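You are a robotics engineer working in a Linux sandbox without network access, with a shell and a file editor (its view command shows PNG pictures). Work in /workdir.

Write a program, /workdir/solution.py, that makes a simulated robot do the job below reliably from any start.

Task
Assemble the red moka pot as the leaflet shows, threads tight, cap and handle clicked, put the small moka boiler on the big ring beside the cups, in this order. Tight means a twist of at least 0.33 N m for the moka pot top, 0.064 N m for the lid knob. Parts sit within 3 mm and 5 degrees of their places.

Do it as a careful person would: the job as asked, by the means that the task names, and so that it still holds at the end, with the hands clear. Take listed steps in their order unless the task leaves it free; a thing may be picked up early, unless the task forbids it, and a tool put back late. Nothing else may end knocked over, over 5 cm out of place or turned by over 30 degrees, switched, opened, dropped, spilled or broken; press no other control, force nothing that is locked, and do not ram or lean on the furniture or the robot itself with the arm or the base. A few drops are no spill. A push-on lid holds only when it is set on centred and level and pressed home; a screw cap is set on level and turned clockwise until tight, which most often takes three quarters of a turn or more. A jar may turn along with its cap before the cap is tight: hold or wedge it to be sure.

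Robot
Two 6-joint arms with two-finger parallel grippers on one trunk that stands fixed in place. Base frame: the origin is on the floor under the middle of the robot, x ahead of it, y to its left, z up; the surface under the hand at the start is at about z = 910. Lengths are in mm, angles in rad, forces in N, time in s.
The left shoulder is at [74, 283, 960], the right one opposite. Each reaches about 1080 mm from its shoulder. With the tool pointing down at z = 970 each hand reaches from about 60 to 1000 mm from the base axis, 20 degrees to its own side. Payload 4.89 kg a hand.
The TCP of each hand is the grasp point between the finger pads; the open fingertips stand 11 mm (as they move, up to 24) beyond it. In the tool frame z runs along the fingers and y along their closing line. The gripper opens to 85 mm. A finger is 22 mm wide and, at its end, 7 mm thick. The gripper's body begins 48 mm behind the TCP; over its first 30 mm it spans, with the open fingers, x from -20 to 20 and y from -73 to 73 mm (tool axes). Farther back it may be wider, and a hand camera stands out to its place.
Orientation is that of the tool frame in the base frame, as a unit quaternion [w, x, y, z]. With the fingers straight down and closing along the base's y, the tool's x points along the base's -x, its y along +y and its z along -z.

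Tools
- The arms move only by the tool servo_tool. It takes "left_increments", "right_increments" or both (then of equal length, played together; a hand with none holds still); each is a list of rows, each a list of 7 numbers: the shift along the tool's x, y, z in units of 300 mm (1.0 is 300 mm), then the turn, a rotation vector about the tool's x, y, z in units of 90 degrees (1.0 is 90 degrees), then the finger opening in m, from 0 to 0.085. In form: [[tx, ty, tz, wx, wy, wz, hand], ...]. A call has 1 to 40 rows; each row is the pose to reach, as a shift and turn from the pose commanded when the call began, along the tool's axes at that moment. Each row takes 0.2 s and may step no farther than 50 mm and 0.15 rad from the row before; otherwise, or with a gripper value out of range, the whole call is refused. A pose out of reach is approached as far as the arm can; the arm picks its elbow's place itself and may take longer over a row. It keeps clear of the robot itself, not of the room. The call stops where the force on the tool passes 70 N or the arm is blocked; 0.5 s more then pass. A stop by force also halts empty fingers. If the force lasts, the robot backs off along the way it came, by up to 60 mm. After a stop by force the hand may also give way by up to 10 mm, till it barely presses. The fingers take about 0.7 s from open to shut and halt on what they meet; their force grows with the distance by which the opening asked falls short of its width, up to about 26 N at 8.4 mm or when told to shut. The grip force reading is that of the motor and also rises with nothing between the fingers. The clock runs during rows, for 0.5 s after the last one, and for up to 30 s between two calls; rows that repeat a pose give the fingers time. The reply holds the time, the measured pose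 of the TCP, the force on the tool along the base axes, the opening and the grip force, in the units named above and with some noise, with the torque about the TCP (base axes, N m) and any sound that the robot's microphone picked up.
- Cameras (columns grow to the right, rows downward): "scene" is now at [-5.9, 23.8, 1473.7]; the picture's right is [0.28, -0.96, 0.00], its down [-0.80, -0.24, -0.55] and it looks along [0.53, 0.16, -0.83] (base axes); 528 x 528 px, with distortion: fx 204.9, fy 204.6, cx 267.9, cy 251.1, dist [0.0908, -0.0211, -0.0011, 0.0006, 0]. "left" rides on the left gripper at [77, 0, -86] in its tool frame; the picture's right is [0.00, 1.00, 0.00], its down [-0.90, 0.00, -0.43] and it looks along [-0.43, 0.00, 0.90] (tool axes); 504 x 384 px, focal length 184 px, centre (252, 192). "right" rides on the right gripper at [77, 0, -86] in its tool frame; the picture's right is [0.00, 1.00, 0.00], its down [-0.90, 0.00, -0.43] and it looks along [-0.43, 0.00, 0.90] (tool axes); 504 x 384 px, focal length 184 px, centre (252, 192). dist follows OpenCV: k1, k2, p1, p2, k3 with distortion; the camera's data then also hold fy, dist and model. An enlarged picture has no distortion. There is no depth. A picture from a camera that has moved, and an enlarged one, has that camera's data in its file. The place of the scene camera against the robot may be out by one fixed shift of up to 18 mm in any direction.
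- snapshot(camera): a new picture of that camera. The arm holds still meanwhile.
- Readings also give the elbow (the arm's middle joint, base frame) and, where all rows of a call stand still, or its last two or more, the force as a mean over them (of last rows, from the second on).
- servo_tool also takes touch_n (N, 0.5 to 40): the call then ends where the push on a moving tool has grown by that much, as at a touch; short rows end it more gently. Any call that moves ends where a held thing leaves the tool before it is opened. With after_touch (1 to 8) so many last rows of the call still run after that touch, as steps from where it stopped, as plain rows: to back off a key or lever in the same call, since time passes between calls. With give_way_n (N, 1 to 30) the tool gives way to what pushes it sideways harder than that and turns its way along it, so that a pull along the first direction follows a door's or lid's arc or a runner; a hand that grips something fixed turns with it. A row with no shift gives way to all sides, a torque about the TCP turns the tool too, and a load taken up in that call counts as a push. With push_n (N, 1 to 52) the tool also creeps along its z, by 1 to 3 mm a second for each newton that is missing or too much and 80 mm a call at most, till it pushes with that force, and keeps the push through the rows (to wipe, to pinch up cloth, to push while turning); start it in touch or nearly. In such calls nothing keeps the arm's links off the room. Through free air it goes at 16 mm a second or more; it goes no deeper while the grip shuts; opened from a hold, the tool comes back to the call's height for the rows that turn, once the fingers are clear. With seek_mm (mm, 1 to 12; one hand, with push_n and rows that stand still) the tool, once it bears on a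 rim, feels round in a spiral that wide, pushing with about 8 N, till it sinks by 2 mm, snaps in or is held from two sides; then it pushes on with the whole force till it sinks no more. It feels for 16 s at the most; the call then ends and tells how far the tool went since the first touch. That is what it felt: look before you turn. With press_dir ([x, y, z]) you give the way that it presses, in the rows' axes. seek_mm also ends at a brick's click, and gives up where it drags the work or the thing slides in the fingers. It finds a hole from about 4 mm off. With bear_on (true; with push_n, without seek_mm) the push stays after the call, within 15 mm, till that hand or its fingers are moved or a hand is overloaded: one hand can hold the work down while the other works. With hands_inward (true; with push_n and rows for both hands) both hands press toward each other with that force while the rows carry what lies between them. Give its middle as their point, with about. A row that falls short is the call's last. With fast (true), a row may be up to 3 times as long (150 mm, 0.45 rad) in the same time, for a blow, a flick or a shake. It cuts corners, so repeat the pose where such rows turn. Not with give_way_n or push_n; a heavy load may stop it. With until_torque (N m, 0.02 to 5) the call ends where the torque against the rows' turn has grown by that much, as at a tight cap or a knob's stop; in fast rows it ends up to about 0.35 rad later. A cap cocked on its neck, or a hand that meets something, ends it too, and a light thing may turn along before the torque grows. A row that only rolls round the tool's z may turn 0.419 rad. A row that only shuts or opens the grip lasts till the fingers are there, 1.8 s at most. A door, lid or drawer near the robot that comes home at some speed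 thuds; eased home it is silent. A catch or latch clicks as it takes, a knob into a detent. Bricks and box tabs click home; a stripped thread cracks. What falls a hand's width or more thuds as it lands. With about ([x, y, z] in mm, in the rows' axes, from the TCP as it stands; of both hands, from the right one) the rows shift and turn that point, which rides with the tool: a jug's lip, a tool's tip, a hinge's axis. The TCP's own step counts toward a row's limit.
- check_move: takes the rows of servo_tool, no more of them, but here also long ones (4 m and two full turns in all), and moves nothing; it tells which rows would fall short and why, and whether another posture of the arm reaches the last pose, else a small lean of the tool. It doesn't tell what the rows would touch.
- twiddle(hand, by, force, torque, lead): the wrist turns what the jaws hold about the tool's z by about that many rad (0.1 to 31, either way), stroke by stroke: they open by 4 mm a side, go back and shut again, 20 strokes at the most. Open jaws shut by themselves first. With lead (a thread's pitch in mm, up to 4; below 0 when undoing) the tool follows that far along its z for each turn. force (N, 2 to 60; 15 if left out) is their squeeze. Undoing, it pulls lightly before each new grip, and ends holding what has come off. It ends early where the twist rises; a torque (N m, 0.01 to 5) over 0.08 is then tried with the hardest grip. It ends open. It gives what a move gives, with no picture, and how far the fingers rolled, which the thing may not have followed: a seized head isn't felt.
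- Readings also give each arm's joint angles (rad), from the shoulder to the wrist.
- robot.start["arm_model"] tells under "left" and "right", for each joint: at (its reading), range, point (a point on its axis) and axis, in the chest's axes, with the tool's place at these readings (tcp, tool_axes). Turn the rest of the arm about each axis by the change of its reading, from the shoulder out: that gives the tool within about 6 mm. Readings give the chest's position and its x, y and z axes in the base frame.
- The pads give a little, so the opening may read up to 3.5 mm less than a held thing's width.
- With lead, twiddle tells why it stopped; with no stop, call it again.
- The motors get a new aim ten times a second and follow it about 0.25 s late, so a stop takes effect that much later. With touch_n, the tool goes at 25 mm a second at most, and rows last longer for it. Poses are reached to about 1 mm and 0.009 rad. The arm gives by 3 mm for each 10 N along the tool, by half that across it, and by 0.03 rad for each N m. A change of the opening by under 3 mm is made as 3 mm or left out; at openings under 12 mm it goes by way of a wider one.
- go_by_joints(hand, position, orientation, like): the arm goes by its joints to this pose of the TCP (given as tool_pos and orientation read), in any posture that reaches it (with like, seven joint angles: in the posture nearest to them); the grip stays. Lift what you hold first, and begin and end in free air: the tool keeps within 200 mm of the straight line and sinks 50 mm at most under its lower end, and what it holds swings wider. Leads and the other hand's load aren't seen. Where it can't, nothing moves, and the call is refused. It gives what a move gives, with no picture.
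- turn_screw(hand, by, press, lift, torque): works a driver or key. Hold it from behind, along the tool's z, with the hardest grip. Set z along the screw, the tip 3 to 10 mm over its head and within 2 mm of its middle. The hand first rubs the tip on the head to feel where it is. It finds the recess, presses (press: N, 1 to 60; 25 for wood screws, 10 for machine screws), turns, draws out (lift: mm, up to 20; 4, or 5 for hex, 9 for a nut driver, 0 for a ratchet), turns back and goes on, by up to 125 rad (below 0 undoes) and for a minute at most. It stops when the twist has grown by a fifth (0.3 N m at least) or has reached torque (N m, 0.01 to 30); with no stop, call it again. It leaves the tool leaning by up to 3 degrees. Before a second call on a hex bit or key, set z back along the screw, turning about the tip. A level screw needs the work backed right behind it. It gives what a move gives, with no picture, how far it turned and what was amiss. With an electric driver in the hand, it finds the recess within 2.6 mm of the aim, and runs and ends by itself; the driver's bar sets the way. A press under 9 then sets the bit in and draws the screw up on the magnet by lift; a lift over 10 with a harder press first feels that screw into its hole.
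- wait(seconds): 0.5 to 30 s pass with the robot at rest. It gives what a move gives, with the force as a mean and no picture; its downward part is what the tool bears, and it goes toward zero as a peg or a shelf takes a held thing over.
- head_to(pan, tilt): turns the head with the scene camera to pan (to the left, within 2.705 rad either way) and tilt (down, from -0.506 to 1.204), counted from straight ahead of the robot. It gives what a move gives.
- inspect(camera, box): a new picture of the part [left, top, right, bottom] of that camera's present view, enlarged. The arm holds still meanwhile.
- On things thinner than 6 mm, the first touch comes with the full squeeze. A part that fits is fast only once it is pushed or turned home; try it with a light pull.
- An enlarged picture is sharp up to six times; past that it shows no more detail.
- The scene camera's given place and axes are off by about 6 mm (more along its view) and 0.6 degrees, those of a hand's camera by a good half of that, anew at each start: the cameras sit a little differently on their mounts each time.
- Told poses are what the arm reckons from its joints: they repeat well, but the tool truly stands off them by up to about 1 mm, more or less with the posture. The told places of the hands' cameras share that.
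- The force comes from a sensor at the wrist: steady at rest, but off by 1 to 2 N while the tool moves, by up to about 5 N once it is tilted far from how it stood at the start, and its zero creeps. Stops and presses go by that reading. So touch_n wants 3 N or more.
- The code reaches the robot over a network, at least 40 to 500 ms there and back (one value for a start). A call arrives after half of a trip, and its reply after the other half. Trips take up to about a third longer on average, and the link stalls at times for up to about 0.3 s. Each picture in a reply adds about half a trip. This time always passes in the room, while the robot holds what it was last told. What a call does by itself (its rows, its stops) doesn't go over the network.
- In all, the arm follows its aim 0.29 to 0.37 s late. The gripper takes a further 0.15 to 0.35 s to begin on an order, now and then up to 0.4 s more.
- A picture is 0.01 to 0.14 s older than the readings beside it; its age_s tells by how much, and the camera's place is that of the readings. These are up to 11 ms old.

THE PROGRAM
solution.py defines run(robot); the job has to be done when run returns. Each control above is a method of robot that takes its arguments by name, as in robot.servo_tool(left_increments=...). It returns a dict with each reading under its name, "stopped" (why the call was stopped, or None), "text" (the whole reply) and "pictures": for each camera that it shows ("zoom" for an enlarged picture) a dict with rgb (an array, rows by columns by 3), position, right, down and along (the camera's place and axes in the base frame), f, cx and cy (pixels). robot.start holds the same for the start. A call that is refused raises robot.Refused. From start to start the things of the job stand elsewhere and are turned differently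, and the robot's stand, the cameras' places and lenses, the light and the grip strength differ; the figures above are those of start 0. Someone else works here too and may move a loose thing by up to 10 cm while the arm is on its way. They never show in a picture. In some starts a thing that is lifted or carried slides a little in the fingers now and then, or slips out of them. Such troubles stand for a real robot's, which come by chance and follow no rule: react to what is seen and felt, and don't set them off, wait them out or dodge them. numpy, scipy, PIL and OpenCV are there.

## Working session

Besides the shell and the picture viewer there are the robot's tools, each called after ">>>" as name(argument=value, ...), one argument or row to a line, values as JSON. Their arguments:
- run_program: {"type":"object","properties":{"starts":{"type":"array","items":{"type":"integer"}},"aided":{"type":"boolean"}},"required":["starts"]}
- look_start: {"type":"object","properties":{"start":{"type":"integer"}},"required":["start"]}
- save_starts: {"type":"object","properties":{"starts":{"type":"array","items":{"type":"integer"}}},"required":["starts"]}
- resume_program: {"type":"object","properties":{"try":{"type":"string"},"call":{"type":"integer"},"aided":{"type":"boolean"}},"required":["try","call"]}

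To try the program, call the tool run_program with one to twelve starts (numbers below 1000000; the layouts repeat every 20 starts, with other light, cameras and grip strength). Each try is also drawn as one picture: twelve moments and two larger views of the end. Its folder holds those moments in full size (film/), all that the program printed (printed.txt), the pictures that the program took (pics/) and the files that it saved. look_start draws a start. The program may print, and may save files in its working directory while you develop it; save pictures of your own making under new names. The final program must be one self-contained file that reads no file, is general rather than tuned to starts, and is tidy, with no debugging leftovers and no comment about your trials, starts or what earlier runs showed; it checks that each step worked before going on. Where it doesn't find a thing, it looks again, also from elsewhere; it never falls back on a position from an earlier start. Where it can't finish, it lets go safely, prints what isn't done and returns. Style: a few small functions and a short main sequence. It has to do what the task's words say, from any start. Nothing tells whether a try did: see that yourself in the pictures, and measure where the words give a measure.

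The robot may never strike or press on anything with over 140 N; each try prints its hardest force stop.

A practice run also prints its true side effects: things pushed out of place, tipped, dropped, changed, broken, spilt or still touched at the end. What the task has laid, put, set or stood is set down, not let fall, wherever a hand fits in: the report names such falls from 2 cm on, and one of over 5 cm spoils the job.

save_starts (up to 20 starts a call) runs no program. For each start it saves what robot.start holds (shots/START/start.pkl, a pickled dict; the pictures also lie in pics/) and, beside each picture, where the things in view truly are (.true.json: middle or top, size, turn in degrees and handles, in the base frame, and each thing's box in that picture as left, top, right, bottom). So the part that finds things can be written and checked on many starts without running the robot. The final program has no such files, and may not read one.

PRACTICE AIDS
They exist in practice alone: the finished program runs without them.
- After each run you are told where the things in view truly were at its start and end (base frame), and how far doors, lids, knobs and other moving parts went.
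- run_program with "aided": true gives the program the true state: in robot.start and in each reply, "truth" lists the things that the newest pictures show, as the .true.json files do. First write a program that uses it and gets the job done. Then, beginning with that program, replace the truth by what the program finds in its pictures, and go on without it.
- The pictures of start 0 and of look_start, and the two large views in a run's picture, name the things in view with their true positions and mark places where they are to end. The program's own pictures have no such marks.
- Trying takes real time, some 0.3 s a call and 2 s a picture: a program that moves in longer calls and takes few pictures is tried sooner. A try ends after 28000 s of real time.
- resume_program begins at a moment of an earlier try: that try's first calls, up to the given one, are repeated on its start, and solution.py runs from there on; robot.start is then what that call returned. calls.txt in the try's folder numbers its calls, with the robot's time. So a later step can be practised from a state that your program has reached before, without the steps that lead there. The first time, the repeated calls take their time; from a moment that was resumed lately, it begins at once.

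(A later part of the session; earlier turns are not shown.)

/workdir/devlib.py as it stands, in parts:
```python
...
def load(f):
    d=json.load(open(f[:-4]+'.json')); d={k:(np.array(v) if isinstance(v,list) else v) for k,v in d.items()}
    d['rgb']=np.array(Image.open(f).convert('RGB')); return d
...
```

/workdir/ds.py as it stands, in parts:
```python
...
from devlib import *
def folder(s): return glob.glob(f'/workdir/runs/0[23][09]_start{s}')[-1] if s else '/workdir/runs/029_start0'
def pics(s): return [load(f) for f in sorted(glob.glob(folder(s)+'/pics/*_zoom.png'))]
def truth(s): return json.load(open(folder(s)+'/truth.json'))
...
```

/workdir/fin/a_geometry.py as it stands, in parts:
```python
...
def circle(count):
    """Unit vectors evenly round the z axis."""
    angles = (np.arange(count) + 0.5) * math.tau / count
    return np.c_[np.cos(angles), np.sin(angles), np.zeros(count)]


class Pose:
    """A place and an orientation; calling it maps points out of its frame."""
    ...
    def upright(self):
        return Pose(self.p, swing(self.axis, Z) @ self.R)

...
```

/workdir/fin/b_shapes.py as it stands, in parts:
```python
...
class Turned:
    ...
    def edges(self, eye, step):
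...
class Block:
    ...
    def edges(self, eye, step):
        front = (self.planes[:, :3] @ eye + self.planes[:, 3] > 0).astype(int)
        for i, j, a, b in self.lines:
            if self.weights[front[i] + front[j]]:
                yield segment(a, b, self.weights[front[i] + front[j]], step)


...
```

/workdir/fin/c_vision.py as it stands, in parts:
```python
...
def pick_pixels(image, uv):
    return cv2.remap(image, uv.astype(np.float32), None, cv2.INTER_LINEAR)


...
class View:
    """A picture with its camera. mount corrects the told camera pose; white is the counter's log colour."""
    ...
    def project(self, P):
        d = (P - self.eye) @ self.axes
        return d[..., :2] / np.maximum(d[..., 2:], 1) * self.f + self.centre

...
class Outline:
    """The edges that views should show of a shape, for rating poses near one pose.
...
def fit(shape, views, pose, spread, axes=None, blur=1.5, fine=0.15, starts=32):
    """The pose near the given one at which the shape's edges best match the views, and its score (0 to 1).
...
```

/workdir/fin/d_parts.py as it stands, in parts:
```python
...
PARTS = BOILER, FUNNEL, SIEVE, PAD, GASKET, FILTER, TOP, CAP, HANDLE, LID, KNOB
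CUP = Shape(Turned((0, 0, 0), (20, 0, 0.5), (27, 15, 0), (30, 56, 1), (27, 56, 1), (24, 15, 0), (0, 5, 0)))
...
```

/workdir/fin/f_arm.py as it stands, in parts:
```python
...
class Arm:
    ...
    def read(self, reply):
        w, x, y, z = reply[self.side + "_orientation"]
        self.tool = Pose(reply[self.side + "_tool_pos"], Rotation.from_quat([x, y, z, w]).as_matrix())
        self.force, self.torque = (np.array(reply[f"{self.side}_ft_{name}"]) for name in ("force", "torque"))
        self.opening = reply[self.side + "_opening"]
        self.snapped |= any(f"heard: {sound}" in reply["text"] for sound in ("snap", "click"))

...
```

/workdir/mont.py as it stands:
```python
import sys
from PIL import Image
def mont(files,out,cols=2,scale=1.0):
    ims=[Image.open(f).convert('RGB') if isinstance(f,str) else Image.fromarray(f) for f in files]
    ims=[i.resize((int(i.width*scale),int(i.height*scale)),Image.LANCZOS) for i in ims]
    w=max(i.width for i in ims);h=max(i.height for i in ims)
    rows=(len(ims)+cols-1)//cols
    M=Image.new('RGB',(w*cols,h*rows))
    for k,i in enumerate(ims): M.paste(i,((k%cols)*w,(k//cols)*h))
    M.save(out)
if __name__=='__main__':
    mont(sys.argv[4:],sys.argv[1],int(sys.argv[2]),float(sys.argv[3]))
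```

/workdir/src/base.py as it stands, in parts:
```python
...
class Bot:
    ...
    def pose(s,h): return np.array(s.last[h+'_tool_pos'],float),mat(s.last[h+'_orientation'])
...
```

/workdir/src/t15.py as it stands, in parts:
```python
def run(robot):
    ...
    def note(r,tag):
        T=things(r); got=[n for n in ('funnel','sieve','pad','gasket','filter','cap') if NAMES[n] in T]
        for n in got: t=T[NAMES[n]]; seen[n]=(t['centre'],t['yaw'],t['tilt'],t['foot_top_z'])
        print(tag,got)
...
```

>>> run_program(
  starts=[3,5,12,13,14,16,8,10],
  aided=true,
)

```text
start 3: the program ran to its end; ended at 287 s after 237 calls; force stops 0; side effects: none; picture: runs/031_start3/film.png
truly, at the start (base frame, mm): small moka boiler middle [486.0, 10.0, 939.0], turned 173.0 degrees; moka pot funnel middle [425.0, 434.0, 944.0], turned 101.0 degrees; sieve insert middle [375.0, 166.0, 923.0], turned 140.0 degrees; coffee pad middle [567.0, 326.0, 916.0], turned 0.0 degrees; rubber gasket middle [380.0, 361.0, 929.0], turned -89.0 degrees; filter disc middle [382.0, 261.0, 928.0], turned -89.0 degrees; moka pot lid middle [579.0, -249.0, 924.0], turned -90.0 degrees; moka pot top middle [392.0, -249.0, 958.0], turned -101.0 degrees; splash cap middle [345.0, -20.0, 918.0], turned -31.0 degrees; moka pot handle middle [387.0, -161.0, 926.0], turned -90.0 degrees; lid knob middle [417.0, -109.0, 928.0], turned -163.0 degrees; big ring beside the cups top [745.0, -245.0, 912.0], turned -90.0 degrees; short beech board middle [440.0, -175.0, 914.0], turned -90.0 degrees; moka pot leaflet middle [455.0, -537.0, 1043.0], turned -99.0 degrees; long beech board middle [426.0, 313.0, 924.0], turned -89.0 degrees; espresso cup middle [645.0,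 30.0, 938.0], turned 150.0 degrees
truly, at the end (base frame, mm): small moka boiler middle [486.0, 10.0, 939.0], turned 173.0 degrees; moka pot funnel middle [425.0, 434.0, 944.0], turned 101.0 degrees; sieve insert middle [375.0, 166.0, 923.0], turned 140.0 degrees; coffee pad middle [567.0, 326.0, 916.0], turned 0.0 degrees; rubber gasket middle [380.0, 361.0, 929.0], turned -89.0 degrees; filter disc middle [382.0, 261.0, 928.0], turned -89.0 degrees; moka pot lid middle [579.0, -249.0, 924.0], turned -90.0 degrees; moka pot top middle [392.0, -249.0, 958.0], turned -101.0 degrees; splash cap middle [345.0, -20.0, 918.0], turned -31.0 degrees; moka pot handle middle [387.0, -161.0, 926.0], turned -90.0 degrees; lid knob middle [417.0, -109.0, 928.0], turned -163.0 degrees; big ring beside the cups top [745.0, -245.0, 912.0], turned -90.0 degrees; moka pot leaflet middle [455.0, -537.0, 1043.0], turned -99.0 degrees
truly, parts that move: swing-top jar lid turns from 0 (shut) to 192 (open) degrees: 192 at the start, 192 to 192 on the way, 192 at the end; espresso maker lid turns from 0 (shut) to 108 (open) degrees: -0 at the start, -0 to -0 on the way, -0 at the end; rear left ring knob turns from 0 (shut) to 285 (open) degrees: 0 at the start, 0 to 0 on the way, 0 at the end; front left ring knob turns from 0 (shut) to 285 (open) degrees: 0 at the start, 0 to 0 on the way, 0 at the end; kitchen scale tare button slides from 0 (shut) to 2 (open) mm: -0 at the start, -0 to -0 on the way, -0 at the end; top cutlery unit drawer slides from 0 (shut) to 475 (open) mm: 0 at the start, 0 to 0 on the way, 0 at the end; pantry cupboard drawer slides from 0 (shut) to 475 (open) mm: 0 at the start, 0 to 0 on the way, 0 at the end; oven mode dial turns from 0 (shut) to 270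 (open) degrees: 0 at the start, 0 to 0 on the way, 0 at the end
boiler lean 0 d [-0.4 -2.4 -0.8] tilt 0.2 0 0.39
funnel lean 0 d [ 0.2 -0.3 -0.6] tilt 1.2 0 0.47
sieve lean 0 d [-0.6  1.7 -1.6] tilt 10.2 14 0.44
coffee pad lean 0 d [-0.3  0.2 -1.4] tilt 0.6 0 0.46
gasket lean 0 d [-1.   0.5 -0.4] tilt 1.0 0 0.39
filter disc lean 0 d [-0.2  0.9 -0.3] tilt 1.3 0 0.58
top lean 0 d [-0.5  0.8 -0.8] tilt 0.3 0 0.49
cap lean 0 d [-1.   1.2 -1.1] tilt 3.6 0 0.45
handle the left arm does not get to [ 332. -171.  989.]
lid lean 0 d [ 0.5 -0.1 -1.4] tilt 4.1 4 0.54
knob lean 0 d [-0.5  1.1 -0.8] tilt 2.5 0 0.42

start 5: the program ran to its end; ended at 261 s after 225 calls; force stops 0; side effects: none; picture: runs/031_start5/film.png
truly, at the start (base frame, mm): small moka boiler middle [415.0, 10.0, 939.0], turned -165.0 degrees; moka pot funnel middle [507.0, 121.0, 936.0], turned 11.0 degrees; sieve insert middle [401.0, 115.0, 918.0], turned 29.0 degrees; coffee pad middle [311.0, 64.0, 916.0], turned 49.0 degrees; rubber gasket middle [355.0, 349.0, 929.0], turned -95.0 degrees; filter disc middle [345.0, 250.0, 928.0], turned -95.0 degrees; moka pot lid middle [537.0, -219.0, 924.0], turned 15.0 degrees; moka pot top middle [403.0, -236.0, 958.0], turned 18.0 degrees; splash cap middle [370.0, -67.0, 926.0], turned -158.0 degrees; moka pot handle middle [337.0, -161.0, 926.0], turned -90.0 degrees; lid knob middle [313.0, -27.0, 920.0], turned 154.0 degrees; big ring beside the cups top [695.0, -245.0, 912.0], turned -90.0 degrees; long beech board middle [395.0, 295.0, 924.0], turned -95.0 degrees; saucer middle [630.0, 210.0, 918.0], turned -90.0 degrees; short beech board middle [390.0, -175.0, 914.0], turned -90.0 degrees; saucer middle [650.0, 350.0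, 918.0], turned -90.0 degrees
truly, at the end (base frame, mm): small moka boiler middle [415.0, 10.0, 939.0], turned -165.0 degrees; moka pot funnel middle [507.0, 121.0, 936.0], turned 11.0 degrees; sieve insert middle [401.0, 115.0, 918.0], turned 29.0 degrees; coffee pad middle [311.0, 64.0, 916.0], turned 49.0 degrees; rubber gasket middle [355.0, 349.0, 929.0], turned -95.0 degrees; filter disc middle [345.0, 250.0, 928.0], turned -95.0 degrees; moka pot lid middle [537.0, -219.0, 924.0], turned 15.0 degrees; moka pot top middle [403.0, -236.0, 958.0], turned 18.0 degrees; splash cap middle [370.0, -67.0, 926.0], turned -158.0 degrees; moka pot handle middle [337.0, -161.0, 926.0], turned -90.0 degrees; lid knob middle [313.0, -27.0, 920.0], turned 154.0 degrees; big ring beside the cups top [695.0, -245.0, 912.0], turned -90.0 degrees; moka pot leaflet middle [397.0, -575.0, 1043.0], turned -97.0 degrees
truly, parts that move: swing-top jar lid turns from 0 (shut) to 192 (open) degrees: 192 at the start, 192 to 192 on the way, 192 at the end; espresso maker lid turns from 0 (shut) to 108 (open) degrees: -0 at the start, -0 to -0 on the way, -0 at the end; rear left ring knob turns from 0 (shut) to 285 (open) degrees: 0 at the start, 0 to 0 on the way, 0 at the end; front left ring knob turns from 0 (shut) to 285 (open) degrees: 0 at the start, 0 to 0 on the way, 0 at the end; kitchen scale tare button slides from 0 (shut) to 2 (open) mm: -0 at the start, -0 to -0 on the way, -0 at the end; top cutlery unit drawer slides from 0 (shut) to 475 (open) mm: 0 at the start, 0 to 0 on the way, 0 at the end; oven mode dial turns from 0 (shut) to 270 (open) degrees: 0 at the start, 0 to 0 on the way, 0 at the end
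boiler lean 0 d [ 1.7 -3.4  0.5] tilt 0.2 0 0.4
funnel lean 0 d [ 1.5 -0.9  0.3] tilt 1.2 0 0.5
sieve lean 0 d [ 1.  -0.6  0.7] tilt 1.3 0 0.48
coffee pad lean 0 d [ 1.4 -0.4  0.2] tilt 0.6 0 0.44
gasket lean 0 d [ 1.1 -0.2  0.8] tilt 0.8 0 0.43
filter disc lean 0 d [ 1.  -1.2  0.8] tilt 0.8 0 0.61
top lean 0 d [-0.6 -0.6  0.4] tilt 0.3 0 0.52
cap lean 0 d [ 0.1 -0.3 -0.2] tilt 4.0 0 0.48
handle lean 0 d [ 0.5 -1.5 -0.3] tilt 90.3 90 0.55
lid lean 0 d [ 1.1 -1.1 -0.3] tilt 5.0 5 0.56
knob lean 0 d [ 1.3 -1.1  0.6] tilt 2.2 0 0.44

start 12: the program ran to its end; ended at 260 s after 234 calls; force stops 0; side effects: none; picture: runs/031_start12/film.png
truly, at the start (base frame, mm): small moka boiler middle [486.0, 51.0, 939.0], turned 29.0 degrees; moka pot funnel middle [504.0, 486.0, 936.0], turned -43.0 degrees; sieve insert middle [526.0, 330.0, 926.0], turned -123.0 degrees; coffee pad middle [595.0, 248.0, 922.0], turned 76.0 degrees; rubber gasket middle [458.0, 333.0, 929.0], turned -99.0 degrees; filter disc middle [441.0, 235.0, 928.0], turned -99.0 degrees; moka pot lid middle [546.0, -195.0, 930.0], turned -23.0 degrees; moka pot top middle [548.0, -76.0, 958.0], turned -85.0 degrees; splash cap middle [569.0, 86.0, 918.0], turned 16.0 degrees; moka pot handle middle [437.0, -161.0, 926.0], turned -90.0 degrees; lid knob middle [622.0, -260.0, 920.0], turned -60.0 degrees; big ring beside the cups top [795.0, -245.0, 912.0], turned -90.0 degrees; long beech board middle [494.0, 277.0, 924.0], turned -99.0 degrees; saucer middle [730.0, 210.0, 918.0], turned -90.0 degrees; espresso cup middle [695.0, 30.0, 938.0], turned 150.0 degrees; short beech board middle [490.0, -175.0, 914.0], turned -90.0 degrees
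truly, at the end (base frame, mm): small moka boiler middle [486.0, 51.0, 939.0], turned 29.0 degrees; moka pot funnel middle [504.0, 486.0, 936.0], turned -43.0 degrees; sieve insert middle [526.0, 330.0, 926.0], turned -123.0 degrees; coffee pad middle [595.0, 248.0, 922.0], turned 76.0 degrees; rubber gasket middle [458.0, 333.0, 929.0], turned -99.0 degrees; filter disc middle [441.0, 235.0, 928.0], turned -99.0 degrees; moka pot lid middle [546.0, -195.0, 930.0], turned -23.0 degrees; moka pot top middle [548.0, -76.0, 958.0], turned -85.0 degrees; splash cap middle [569.0, 86.0, 918.0], turned 16.0 degrees; moka pot handle middle [437.0, -161.0, 926.0], turned -90.0 degrees; lid knob middle [622.0, -260.0, 920.0], turned -60.0 degrees; big ring beside the cups top [795.0, -245.0, 912.0], turned -90.0 degrees; moka pot leaflet middle [506.0, -577.0, 1043.0], turned -100.0 degrees
truly, parts that move: oven mode dial turns from 0 (shut) to 270 (open) degrees: 0 at the start, 0 to 0 on the way, 0 at the end; espresso maker lid turns from 0 (shut) to 108 (open) degrees: -0 at the start, -0 to -0 on the way, -0 at the end; swing-top jar lid turns from 0 (shut) to 192 (open) degrees: 192 at the start, 192 to 192 on the way, 192 at the end; kitchen scale tare button slides from 0 (shut) to 2 (open) mm: -0 at the start, -0 to -0 on the way, -0 at the end; top cutlery unit drawer slides from 0 (shut) to 475 (open) mm: 0 at the start, 0 to 0 on the way, 0 at the end; pantry cupboard drawer slides from 0 (shut) to 475 (open) mm: 0 at the start, 0 to 0 on the way, 0 at the end
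boiler lean 0 d [-0.9  1.5 -0.1] tilt 0.5 0 0.32
funnel lean 0 d [ 1.2 -0.7 -0.2] tilt 1.3 0 0.44
sieve lean 0 d [ 0.5 -0.3 -0.4] tilt 0.5 0 0.41
coffee pad lean 0 d [-2.5  0.4 -0.7] tilt 20.4 20 0.39
gasket lean 0 d [0.  0.3 0.1] tilt 1.0 0 0.36
filter disc lean 0 d [ 0.5 -0.4  0. ] tilt 1.5 0 0.53
top lean 0 d [ 0.7  0.6 -0.4] tilt 0.2 0 0.47
cap lean 0 d [-0.7  0.4 -1.2] tilt 3.7 0 0.41
handle lean 0 d [ 1.  -0.8 -1.2] tilt 88.3 90 0.48
lid lean 0 d [ 0.5 -0.1 -1.2] tilt 0.3 0 0.47
knob lean -0.18 d [ 0.4  0.6 -0.2] tilt 2.7 0 0.36

start 13: the program ran to its end; ended at 249 s after 221 calls; force stops 0; side effects: none; picture: runs/031_start13/film.png
truly, at the start (base frame, mm): small moka boiler middle [614.0, 118.0, 939.0], turned -31.0 degrees; moka pot funnel middle [693.0, 559.0, 936.0], turned 6.0 degrees; sieve insert middle [551.0, 249.0, 924.0], turned 154.0 degrees; coffee pad middle [633.0, 212.0, 916.0], turned -62.0 degrees; rubber gasket middle [543.0, 439.0, 929.0], turned -90.0 degrees; filter disc middle [542.0, 339.0, 928.0], turned -90.0 degrees; moka pot lid middle [488.0, -139.0, 928.0], turned 107.0 degrees; moka pot top middle [698.0, 5.0, 957.0], turned 80.0 degrees; splash cap middle [525.0, 112.0, 918.0], turned -109.0 degrees; moka pot handle middle [540.0, -62.0, 926.0], turned -88.0 degrees; lid knob middle [529.0, 155.0, 920.0], turned 87.0 degrees; big ring beside the cups top [895.0, -145.0, 912.0], turned -90.0 degrees; short beech board middle [593.0, -74.0, 914.0], turned -88.0 degrees; long beech board middle [587.0, 389.0, 924.0], turned -90.0 degrees; oven mode dial middle [475.0, -180.0, 802.0], turned to 0.0 degrees (shut 0.0, open 270.0); moka pot leaflet middle [598.0, -461.0, 1043.0], turned -98.0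 degrees
truly, at the end (base frame, mm): small moka boiler middle [614.0, 118.0, 939.0], turned -31.0 degrees; moka pot funnel middle [693.0, 559.0, 936.0], turned 6.0 degrees; sieve insert middle [551.0, 249.0, 924.0], turned 154.0 degrees; coffee pad middle [633.0, 212.0, 916.0], turned -62.0 degrees; rubber gasket middle [543.0, 439.0, 929.0], turned -90.0 degrees; filter disc middle [542.0, 339.0, 928.0], turned -90.0 degrees; moka pot lid middle [488.0, -139.0, 928.0], turned 107.0 degrees; moka pot top middle [698.0, 5.0, 957.0], turned 80.0 degrees; splash cap middle [525.0, 112.0, 918.0], turned -109.0 degrees; moka pot handle middle [540.0, -62.0, 926.0], turned -88.0 degrees; lid knob middle [529.0, 155.0, 920.0], turned 87.0 degrees; big ring beside the cups top [895.0, -145.0, 912.0], turned -90.0 degrees; moka pot leaflet middle [598.0, -461.0, 1043.0], turned -98.0 degrees
truly, parts that move: oven mode dial turns from 0 (shut) to 270 (open) degrees: 0 at the start, 0 to 0 on the way, 0 at the end; espresso maker lid turns from 0 (shut) to 108 (open) degrees: -0 at the start, -0 to -0 on the way, -0 at the end; top cutlery unit drawer slides from 0 (shut) to 475 (open) mm: 0 at the start, 0 to 0 on the way, 0 at the end; pantry cupboard drawer slides from 0 (shut) to 475 (open) mm: 0 at the start, 0 to 0 on the way, 0 at the end; oven temperature dial turns from 0 (shut) to 260 (open) degrees: 0 at the start, 0 to 0 on the way, 0 at the end
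boiler lean 0 d [ 1.7  1.8 -0.1] tilt 0.3 0 0.42
funnel lean 0 d [0.7 0.5 0.3] tilt 0.9 0 0.43
sieve lean 0 d [0.7 2.1 0.2] tilt 16.7 16 0.49
coffee pad lean 0 d [0.4 0.4 0. ] tilt 0.3 0 0.48
gasket lean 0 d [-0.   0.2  0.5] tilt 0.3 0 0.46
filter disc lean 0 d [0.8 0.2 0.6] tilt 0.3 0 0.63
top lean 0 d [-10.1  -1.1   1.6] tilt 14.4 15 0.5
cap lean 0 d [ 0.1 -0.3 -0.3] tilt 3.3 0 0.52
handle lean 0 d [ 0.4 -0.5  0.3] tilt 90.3 90 0.55
lid lean 0 d [ 2.5 -0.4 -0.2] tilt 12.2 12 0.56
knob lean 0 d [ 0.2 -0.7  0.3] tilt 0.6 0 0.48

start 14: the program ran to its end; ended at 342 s after 224 calls; force stops 0; side effects: none; picture: runs/031_start14/film.png
truly, at the start (base frame, mm): small moka boiler middle [661.0, -44.0, 939.0], turned -133.0 degrees; moka pot funnel middle [725.0, 257.0, 936.0], turned 125.0 degrees; sieve insert middle [638.0, 376.0, 918.0], turned -163.0 degrees; coffee pad middle [616.0, -180.0, 924.0], turned -96.0 degrees; rubber gasket middle [543.0, 220.0, 929.0], turned -93.0 degrees; filter disc middle [538.0, 120.0, 928.0], turned -93.0 degrees; moka pot lid middle [690.0, -327.0, 930.0], turned -35.0 degrees; moka pot top middle [537.0, -81.0, 950.0], turned -37.0 degrees; splash cap middle [533.0, -188.0, 926.0], turned -55.0 degrees; moka pot handle middle [550.0, -262.0, 926.0], turned -91.0 degrees; lid knob middle [564.0, -381.0, 928.0], turned -169.0 degrees; big ring beside the cups top [895.0, -345.0, 912.0], turned -90.0 degrees; long beech board middle [585.0, 167.0, 924.0], turned -93.0 degrees; short beech board middle [602.0, -277.0, 914.0], turned -91.0 degrees; oven mode dial middle [475.0, -380.0, 802.0], turned to 0.0 degrees (shut 0.0, open 270.0); saucer middle [830.0, 110.0, 918.0], turned -90.0 degrees
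truly, at the end (base frame, mm): small moka boiler middle [661.0, -44.0, 939.0], turned -133.0 degrees; moka pot funnel middle [725.0, 257.0, 936.0], turned 125.0 degrees; sieve insert middle [638.0, 376.0, 918.0], turned -163.0 degrees; coffee pad middle [616.0, -180.0, 924.0], turned -96.0 degrees; rubber gasket middle [543.0, 220.0, 929.0], turned -93.0 degrees; filter disc middle [538.0, 120.0, 928.0], turned -93.0 degrees; moka pot lid middle [690.0, -327.0, 930.0], turned -35.0 degrees; moka pot top middle [537.0, -81.0, 950.0], turned -37.0 degrees; splash cap middle [533.0, -188.0, 926.0], turned -55.0 degrees; moka pot handle middle [550.0, -262.0, 926.0], turned -91.0 degrees; lid knob middle [564.0, -381.0, 928.0], turned -169.0 degrees; big ring beside the cups top [895.0, -345.0, 912.0], turned -90.0 degrees; moka pot leaflet middle [602.0, -636.0, 1043.0], turned -99.0 degrees
truly, parts that move: oven mode dial turns from 0 (shut) to 270 (open) degrees: 0 at the start, 0 to 0 on the way, 0 at the end; top cutlery unit drawer slides from 0 (shut) to 475 (open) mm: 0 at the start, 0 to 0 on the way, 0 at the end; kitchen scale tare button slides from 0 (shut) to 2 (open) mm: -0 at the start, -0 to -0 on the way, -0 at the end; pantry cupboard drawer slides from 0 (shut) to 475 (open) mm: 0 at the start, 0 to 0 on the way, 0 at the end; oven temperature dial turns from 0 (shut) to 260 (open) degrees: 0 at the start, 0 to 0 on the way, 0 at the end
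boiler lean 0 d [ 1.9 -1.7 -0.4] tilt 0.3 0 0.35
funnel lean 0 d [ 1.5 -0.1 -0.4] tilt 1.4 0 0.39
sieve lean 0 d [ 0.1 -0.6 -0.1] tilt 0.7 0 0.39
coffee pad lean 0 d [ 0.8  0.4 -0.9] tilt 0.9 0 0.44
gasket lean 0 d [ 0.7 -0.5 -0.4] tilt 0.8 0 0.4
filter disc lean 0 d [-0.  -0.1 -0.1] tilt 1.2 0 0.56
top lean 0 d [-0.4  1.1 -0.3] tilt 0.2 0 0.5
cap lean 0 d [ 1.1  0.6 -1.3] tilt 3.3 0 0.43
handle lean 0 d [ 0.7 -0.9 -0.4] tilt 90.4 90 0.54
lid lean -0.52 d [ 1.1  0.1 -1. ] tilt 0.1 0 0.57
knob lean -0.35 d [0.5 0.9 0.1] tilt 1.8 0 0.39
the left arm cannot look at [795. -70. 938.]

start 16: the program ran to its end; ended at 261 s after 223 calls; force stops 0; side effects: none; picture: runs/031_start16/film.png
truly, at the start (base frame, mm): small moka boiler middle [438.0, -10.0, 939.0], turned -90.0 degrees; moka pot funnel middle [469.0, 408.0, 936.0], turned 178.0 degrees; sieve insert middle [426.0, 68.0, 918.0], turned -102.0 degrees; coffee pad middle [327.0, 55.0, 916.0], turned 140.0 degrees; rubber gasket middle [349.0, 283.0, 929.0], turned -85.0 degrees; filter disc middle [358.0, 183.0, 928.0], turned -85.0 degrees; moka pot lid middle [434.0, -288.0, 930.0], turned -107.0 degrees; moka pot top middle [422.0, -107.0, 958.0], turned -112.0 degrees; splash cap middle [300.0, -36.0, 918.0], turned -34.0 degrees; moka pot handle middle [362.0, -217.0, 926.0], turned -85.0 degrees; lid knob middle [445.0, -212.0, 928.0], turned -156.0 degrees; big ring beside the cups top [695.0, -295.0, 912.0], turned -90.0 degrees; saucer middle [630.0, 160.0, 918.0], turned -90.0 degrees; long beech board middle [399.0, 237.0, 924.0], turned -85.0 degrees; saucer middle [650.0, 300.0, 918.0], turned -90.0 degrees; espresso cup middle [595.0, -20.0, 938.0], turned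 150.0 degrees
truly, at the end (base frame, mm): small moka boiler middle [438.0, -10.0, 939.0], turned -90.0 degrees; moka pot funnel middle [469.0, 408.0, 936.0], turned 178.0 degrees; sieve insert middle [426.0, 68.0, 918.0], turned -102.0 degrees; coffee pad middle [327.0, 55.0, 916.0], turned 140.0 degrees; rubber gasket middle [349.0, 283.0, 929.0], turned -85.0 degrees; filter disc middle [358.0, 183.0, 928.0], turned -85.0 degrees; moka pot lid middle [434.0, -288.0, 930.0], turned -107.0 degrees; moka pot top middle [422.0, -107.0, 958.0], turned -112.0 degrees; splash cap middle [300.0, -36.0, 918.0], turned -34.0 degrees; moka pot handle middle [362.0, -217.0, 926.0], turned -85.0 degrees; lid knob middle [445.0, -212.0, 928.0], turned -156.0 degrees; big ring beside the cups top [695.0, -295.0, 912.0], turned -90.0 degrees; moka pot leaflet middle [406.0, -610.0, 1043.0], turned -96.0 degrees
truly, parts that move: swing-top jar lid turns from 0 (shut) to 192 (open) degrees: 192 at the start, 192 to 192 on the way, 192 at the end; espresso maker lid turns from 0 (shut) to 108 (open) degrees: -0 at the start, -0 to -0 on the way, -0 at the end; rear left ring knob turns from 0 (shut) to 285 (open) degrees: 0 at the start, 0 to 0 on the way, 0 at the end; front left ring knob turns from 0 (shut) to 285 (open) degrees: 0 at the start, 0 to 0 on the way, 0 at the end; kitchen scale tare button slides from 0 (shut) to 2 (open) mm: -0 at the start, -0 to -0 on the way, -0 at the end; top cutlery unit drawer slides from 0 (shut) to 475 (open) mm: 0 at the start, 0 to 0 on the way, 0 at the end; pantry cupboard drawer slides from 0 (shut) to 475 (open) mm: 0 at the start, 0 to 0 on the way, 0 at the end; oven mode dial turns from 0 (shut) to 270 (open) degrees: 0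 at the start, 0 to 0 on the way, 0 at the end
boiler lean 0 d [1.6 0.2 0.4] tilt 0.2 0 0.34
funnel lean 0 d [ 0.3  0.8 -0.1] tilt 1.4 0 0.43
sieve lean 0 d [-0.2  0.3 -0.1] tilt 0.6 0 0.45
coffee pad lean 0 d [-0.7  0.2 -0.9] tilt 0.2 0 0.43
gasket lean 0 d [ 0.1 -0.2 -0.1] tilt 0.7 0 0.42
filter disc lean 0 d [-0.6  0.4 -0. ] tilt 0.2 0 0.64
top lean 0 d [ 0.5 -8.1 -0.6] tilt 13.8 14 0.44
cap lean 0 d [-0.6  0.9 -1. ] tilt 3.6 0 0.46
handle lean 0 d [-1.1  1.2 -0.8] tilt 89.9 90 0.5
lid lean 0 d [-0.7  0.7 -0.4] tilt 0.1 0 0.55
knob lean 0 d [-0.7 -0.2 -0.3] tilt 1.2 0 0.48

start 8: the program ran to its end; ended at 349 s after 232 calls; force stops 0; side effects: none; picture: runs/031_start8/film.png
truly, at the start (base frame, mm): small moka boiler middle [502.0, -25.0, 939.0], turned 13.0 degrees; moka pot funnel middle [528.0, 277.0, 944.0], turned -116.0 degrees; sieve insert middle [525.0, 442.0, 918.0], turned 176.0 degrees; coffee pad middle [611.0, 79.0, 916.0], turned 3.0 degrees; rubber gasket middle [445.0, 275.0, 929.0], turned -90.0 degrees; filter disc middle [445.0, 175.0, 928.0], turned -90.0 degrees; moka pot lid middle [627.0, -320.0, 924.0], turned -109.0 degrees; moka pot top middle [607.0, -165.0, 955.0], turned -122.0 degrees; splash cap middle [403.0, -5.0, 918.0], turned 17.0 degrees; moka pot handle middle [439.0, -212.0, 926.0], turned -89.0 degrees; lid knob middle [367.0, -265.0, 920.0], turned 78.0 degrees; big ring beside the cups top [795.0, -295.0, 912.0], turned -90.0 degrees; short beech board middle [492.0, -225.0, 914.0], turned -89.0 degrees; long beech board middle [490.0, 225.0, 924.0], turned -90.0 degrees; moka pot leaflet middle [497.0, -618.0, 1043.0], turned -98.0 degrees; oven mode dial middle [375.0, -330.0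, 802.0], turned to 0.0 degrees (shut 0.0, open 270.0)
truly, at the end (base frame, mm): small moka boiler middle [502.0, -25.0, 939.0], turned 13.0 degrees; moka pot funnel middle [528.0, 277.0, 944.0], turned -116.0 degrees; sieve insert middle [525.0, 442.0, 918.0], turned 176.0 degrees; coffee pad middle [611.0, 79.0, 916.0], turned 3.0 degrees; rubber gasket middle [445.0, 275.0, 929.0], turned -90.0 degrees; filter disc middle [445.0, 175.0, 928.0], turned -90.0 degrees; moka pot lid middle [627.0, -320.0, 924.0], turned -109.0 degrees; moka pot top middle [607.0, -165.0, 955.0], turned -122.0 degrees; splash cap middle [403.0, -5.0, 918.0], turned 17.0 degrees; moka pot handle middle [439.0, -212.0, 926.0], turned -89.0 degrees; lid knob middle [367.0, -265.0, 920.0], turned 78.0 degrees; big ring beside the cups top [795.0, -295.0, 912.0], turned -90.0 degrees; moka pot leaflet middle [497.0, -618.0, 1043.0], turned -98.0 degrees
truly, parts that move: oven mode dial turns from 0 (shut) to 270 (open) degrees: 0 at the start, 0 to 0 on the way, 0 at the end; swing-top jar lid turns from 0 (shut) to 192 (open) degrees: 192 at the start, 192 to 192 on the way, 192 at the end; espresso maker lid turns from 0 (shut) to 108 (open) degrees: -0 at the start, -0 to -0 on the way, -0 at the end; kitchen scale tare button slides from 0 (shut) to 2 (open) mm: -0 at the start, -0 to -0 on the way, -0 at the end; top cutlery unit drawer slides from 0 (shut) to 475 (open) mm: 0 at the start, 0 to 0 on the way, 0 at the end; pantry cupboard drawer slides from 0 (shut) to 475 (open) mm: 0 at the start, 0 to 0 on the way, 0 at the end
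boiler lean 0 d [ 0.3  2.8 -0.4] tilt 0.2 0 0.37
funnel lean 0 d [0.9 0.  0.1] tilt 1.5 0 0.48
sieve lean 0 d [0.1 0.2 0. ] tilt 0.9 0 0.39
coffee pad lean 0 d [-0.2  0.7 -1. ] tilt 0.4 0 0.4
gasket lean 0 d [ 0.1 -0.   0.1] tilt 1.1 0 0.41
filter disc lean 0 d [0.2 0.2 0.3] tilt 1.2 0 0.56
top lean 0 d [-5.2  0.7 -0. ] tilt 9.3 10 0.46
cap lean 0 d [-0.5  0.6 -0.7] tilt 4.3 0 0.46
handle lean 0 d [-0.  -0.1 -0.7] tilt 88.5 90 0.5
lid lean -0.35 d [ 1.7  0.4 -1. ] tilt 3.9 3 0.57
knob lean 0 d [ 0.2  0.5 -0.3] tilt 1.4 0 0.47

start 10: the program ran to its end; ended at 268 s after 221 calls; force stops 0; side effects: none; picture: runs/031_start10/film.png
truly, at the start (base frame, mm): small moka boiler middle [617.0, 17.0, 939.0], turned -171.0 degrees; moka pot funnel middle [582.0, 466.0, 936.0], turned 28.0 degrees; sieve insert middle [425.0, 267.0, 918.0], turned -125.0 degrees; coffee pad middle [513.0, 76.0, 922.0], turned 108.0 degrees; rubber gasket middle [526.0, 265.0, 929.0], turned -91.0 degrees; filter disc middle [525.0, 165.0, 928.0], turned -91.0 degrees; moka pot lid middle [657.0, -256.0, 926.0], turned -164.0 degrees; moka pot top middle [644.0, -121.0, 957.0], turned 155.0 degrees; splash cap middle [493.0, -26.0, 918.0], turned -39.0 degrees; moka pot handle middle [487.0, -161.0, 926.0], turned -90.0 degrees; lid knob middle [574.0, -206.0, 928.0], turned 116.0 degrees; big ring beside the cups top [845.0, -245.0, 912.0], turned -90.0 degrees; short beech board middle [540.0, -175.0, 914.0], turned -90.0 degrees; moka pot leaflet middle [543.0, -541.0, 1043.0], turned -98.0 degrees; oven mode dial middle [425.0, -280.0, 802.0], turned to 0.0 degrees (shut 0.0, open 270.0); long beech board middle [570.0, 214.0, 924.0], turned -91.0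 degrees
truly, at the end (base frame, mm): small moka boiler middle [617.0, 17.0, 939.0], turned -171.0 degrees; moka pot funnel middle [582.0, 466.0, 936.0], turned 28.0 degrees; sieve insert middle [425.0, 267.0, 918.0], turned -125.0 degrees; coffee pad middle [513.0, 76.0, 922.0], turned 108.0 degrees; rubber gasket middle [526.0, 265.0, 929.0], turned -91.0 degrees; filter disc middle [525.0, 165.0, 928.0], turned -91.0 degrees; moka pot lid middle [657.0, -256.0, 926.0], turned -164.0 degrees; moka pot top middle [644.0, -121.0, 957.0], turned 155.0 degrees; splash cap middle [493.0, -26.0, 918.0], turned -39.0 degrees; moka pot handle middle [545.0, -118.0, 926.0], turned -92.0 degrees; lid knob middle [574.0, -206.0, 928.0], turned 116.0 degrees; big ring beside the cups top [845.0, -245.0, 912.0], turned -90.0 degrees; moka pot leaflet middle [543.0, -541.0, 1043.0], turned -98.0 degrees
truly, parts that move: oven mode dial turns from 0 (shut) to 270 (open) degrees: 0 at the start, 0 to 0 on the way, 0 at the end; espresso maker lid turns from 0 (shut) to 108 (open) degrees: -0 at the start, -0 to -0 on the way, -0 at the end; swing-top jar lid turns from 0 (shut) to 192 (open) degrees: 192 at the start, 192 to 192 on the way, 192 at the end; kitchen scale tare button slides from 0 (shut) to 2 (open) mm: -0 at the start, -0 to -0 on the way, -0 at the end; pantry cupboard drawer slides from 0 (shut) to 475 (open) mm: 0 at the start, 0 to 0 on the way, 0 at the end; top cutlery unit drawer slides from 0 (shut) to 475 (open) mm: 0 at the start, 0 to 0 on the way, 0 at the end
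boiler lean 0 d [ 0.4 -2.7 -0.6] tilt 0.3 0 0.34
funnel lean 0 d [ 0.4  0.6 -0.7] tilt 1.3 0 0.47
sieve lean 0 d [-0.4  0.1 -0.6] tilt 1.3 0 0.49
coffee pad lean 0 d [ 0.4  2.9 -1.6] tilt 20.3 20 0.51
gasket lean 0 d [ 0.2  0.1 -0.7] tilt 1.1 0 0.43
filter disc lean 0 d [-0.4  0.2 -0.5] tilt 1.3 0 0.61
top lean 0 d [-7.5 -0.4 -0.6] tilt 12.8 13 0.43
cap lean 0 d [ 0.3 -0.4 -1.1] tilt 2.3 0 0.45
handle lean 0 d [ 0.4 -0.4 -1.3] tilt 89.2 90 0.4
lid lean -0.18 d [-1.4 -0.  -0.7] tilt 9.4 9 0.5
knob lean 0 d [-0.2  0.6 -0.5] tilt 1.9 0 0.47
```

```bash
cd /workdir; grep -n -B3 -A3 "33[0-9]\.[0-9], -17" runs/031_start3/trace.txt | cut -c1-330 | head -16; cat > off.py <<'E'
import glob,pickle,sys,json
from PIL import Image
from mont import mont
exec('\n'.join(open(f).read() for f in sorted(glob.glob('/workdir/fin/[a-y]_*.py'))))
np.set_printoptions(precision=2,suppress=True,linewidth=200)
BY={p.name:p for p in PARTS}
def mkview(d,files):
    v=View.__new__(View); v.eye,v.axes,v.f,v.centre,v.white=d['eye'],d['axes'],d['f'],d['centre'],d['white']
    v.hand=d['hand'] and (Pose(*d['hand'][:2]),d['hand'][2]); v.maps={}; v.rgb=np.array(Image.open(files[d['n']]).convert('RGB')); return v
def entries(pattern,kind=None,name=None):
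    for run in sorted(glob.glob('/workdir/runs/'+pattern)):
        files=sorted(glob.glob(run+'/pics/*_zoom.png'),key=lambda f:int(f.split('/')[-1].split('_')[0]))
        for e in pickle.load(open(run+'/log.pkl','rb')):
            if kind in (None,e['kind']) and name in (None,e['name']):
                e['V']=[mkview(d,files) for d in e['views']]; e['pose']=Pose(e['p'],e['R']); e['run']=run.split('/')[-1]; yield e
def overlay(shape,v,pose,tag='',n=80):
    im=(255*(v.rgb/255.)**0.75).astype(np.uint8); o=Outline(shape,[v],pose,count=n)
    for q in (v.project(o.pivot+o.seen[0][1]) if o.seen else []): cv2.circle(im,(int(round(q[0])),int(round(q[1]))),1,(0,255,0),-1)
    cv2.putText(im,tag,(5,22),0,.7,(255,255,0),2); return im
E
cat > rz.py <<'E'
from off import *
ims=[]
for name in sys.argv[1:]:
    S=BY[name].shape if name in BY else CUP; sec=S.solids[0][0].section; R,H=sec[:,:2].max(0)
    rs=np.arange(0,R+3,.1); zs=np.arange(-3,H+4,.25); acc=np.zeros((len(zs),len(rs))); n=0; dz=[]
    for e in entries('031*','close',name):
        t=e['truth']
        if t['tilt']>1: continue
        z0=t['foot_top_z'][0]; pose,sc=fit(S,e['V'],Pose([*e['p'][:2],z0],e['pose'].upright().R),(2,2,1,0,0,.05*(name=='top'))); dz.append(pose.p[2]-z0)
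        ring=circle(48)
        for v in e['V']:
            E,_=v.edges(.7)
            for i,z in enumerate(zs):
                P=pose.p+rs[:,None,None]*ring+Z*z; uv=v.project(P); t=v.project(P+np.cross(Z,ring)*.1)-uv; t/=np.linalg.norm(t,axis=-1,keepdims=True)+1e-9
                acc[i]+=(pick_pixels(E,uv)*np.stack([t[...,1]**2-t[...,0]**2,-2*t[...,0]*t[...,1]],-1)).sum(-1).mean(1)
            n+=1
    acc/=n; mx=cv2.dilate(acc,np.ones((13,9))); pk=sorted([(acc[i,j],rs[j],zs[i]) for i,j in zip(*np.nonzero((acc==mx)&(acc>.13)))],reverse=True)[:9]
    print(name,'dz',np.round(dz,1),' '.join(f'({r:.1f},{z:.2f}):{a:.2f}' for a,r,z in pk))
    k=8 if H>40 else 12
    im=cv2.resize(cv2.applyColorMap((np.clip(acc/.45,0,1)*255).astype(np.uint8),cv2.COLORMAP_INFERNO)[...,::-1],None,fx=k*.1,fy=k*.25)
    cv2.polylines(im,[((sec[:,:2]+[0,3])*k).astype(np.int32)],True,(0,255,0),1); ims.append(im[::-1])
Hh=max(i.shape[0] for i in ims); Image.fromarray(np.hstack([np.pad(i,((Hh-i.shape[0],0),(0,4),(0,0))) for i in ims])).save('/tmp/rz_'+sys.argv[1][:3]+'.png')
E
export OMP_NUM_THREADS=1 OPENBLAS_NUM_THREADS=1; python3 rz.py boiler funnel top "espresso cup" knob & python3 rz.py sieve "coffee pad" gasket "filter disc" cap lid; wait; python3 -c "
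from PIL import Image
a,b=Image.open('/tmp/rz_boi.png'),Image.open('/tmp/rz_sie.png'); m=Image.new('RGB',(max(a.width,b.width),a.height+b.height)); m.paste(a,(0,0)); m.paste(b,(0,a.height)); m.save('/tmp/c.png')"
```

```text
sieve dz [-1.1 -1.  -0.7 -0.7  0.1 -0.6] (19.3,16.75):0.52 (21.1,17.50):0.45 (20.5,14.50):0.35 (21.0,0.00):0.28 (21.6,4.50):0.24 (23.3,9.75):0.24 (19.4,11.25):0.24 (17.7,6.75):0.23 (24.1,12.25):0.17
coffee pad dz [-0.5 -1.4 -1.4 -1.9 -0.5 -1.5] (18.4,11.50):0.66 (16.2,13.75):0.39 (18.4,3.00):0.33 (20.2,8.25):0.27
gasket dz [-0.7  0.1  0.5 -0.4 -0.1 -0.5  0.8  0.1] (18.9,5.75):0.73 (27.2,5.75):0.67 (17.8,2.25):0.37 (18.8,0.25):0.35 (16.4,-1.50):0.22 (16.9,3.75):0.21 (24.3,-3.00):0.15
filter disc dz [-1.2 -0.6  0.1 -0.7 -0.5 -0.9  0.2 -0.4] (26.5,4.50):0.61
cap dz [-0.9 -0.5 -0.1 -1.  -0.7 -0.9  0.2 -0.5] (9.8,14.00):0.50 (7.8,16.00):0.47 (9.7,0.25):0.24 (12.3,7.25):0.18
lid dz [-1.2 -1.  -0.4] (34.0,9.00):0.54 (2.4,24.00):0.30 (1.6,23.25):0.28 (2.3,14.75):0.18 (36.6,4.75):0.15
boiler dz [-0.6  0.2 -0.1 -0.4  0.3 -0.8  0.5 -0.4] (25.5,57.75):0.61 (27.0,58.00):0.50 (26.4,56.00):0.42 (31.1,46.25):0.41 (27.9,48.50):0.37 (28.1,53.50):0.32 (34.7,2.00):0.32 (29.0,52.00):0.31 (24.3,48.75):0.27
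funnel dz [-0.7 -0.1  0.2 -0.4 -0.1 -0.5  0.3  0.1] (2.9,22.00):0.77 (22.7,51.50):0.59 (27.2,51.50):0.54 (19.5,30.50):0.45 (21.7,33.00):0.23 (24.1,28.50):0.23 (25.3,45.75):0.23 (22.9,24.50):0.20 (18.2,39.00):0.20
top dz [-0.9 -0.8 -1.3 -0.1] (5.1,65.25):0.73 (33.5,81.00):0.62 (31.6,81.00):0.61 (5.9,63.50):0.51 (11.8,22.50):0.50 (29.5,19.25):0.36 (28.1,22.50):0.28 (30.1,22.75):0.27 (30.8,21.25):0.26
espresso cup dz [-0.   0.1  0.8  1.1 -1.1 -0.2  0.5] (27.3,56.75):0.23 (28.1,58.50):0.23 (30.0,56.00):0.22 (26.5,59.25):0.18 (27.9,52.50):0.16 (25.1,59.75):0.14
knob dz [-1.1 -0.9 -0.2 -0.5 -0.8 -1.4 -0.  -0.8] (12.0,19.25):0.63 (10.0,21.25):0.56 (11.9,13.50):0.25 (8.8,0.50):0.24 (14.0,14.00):0.14
```

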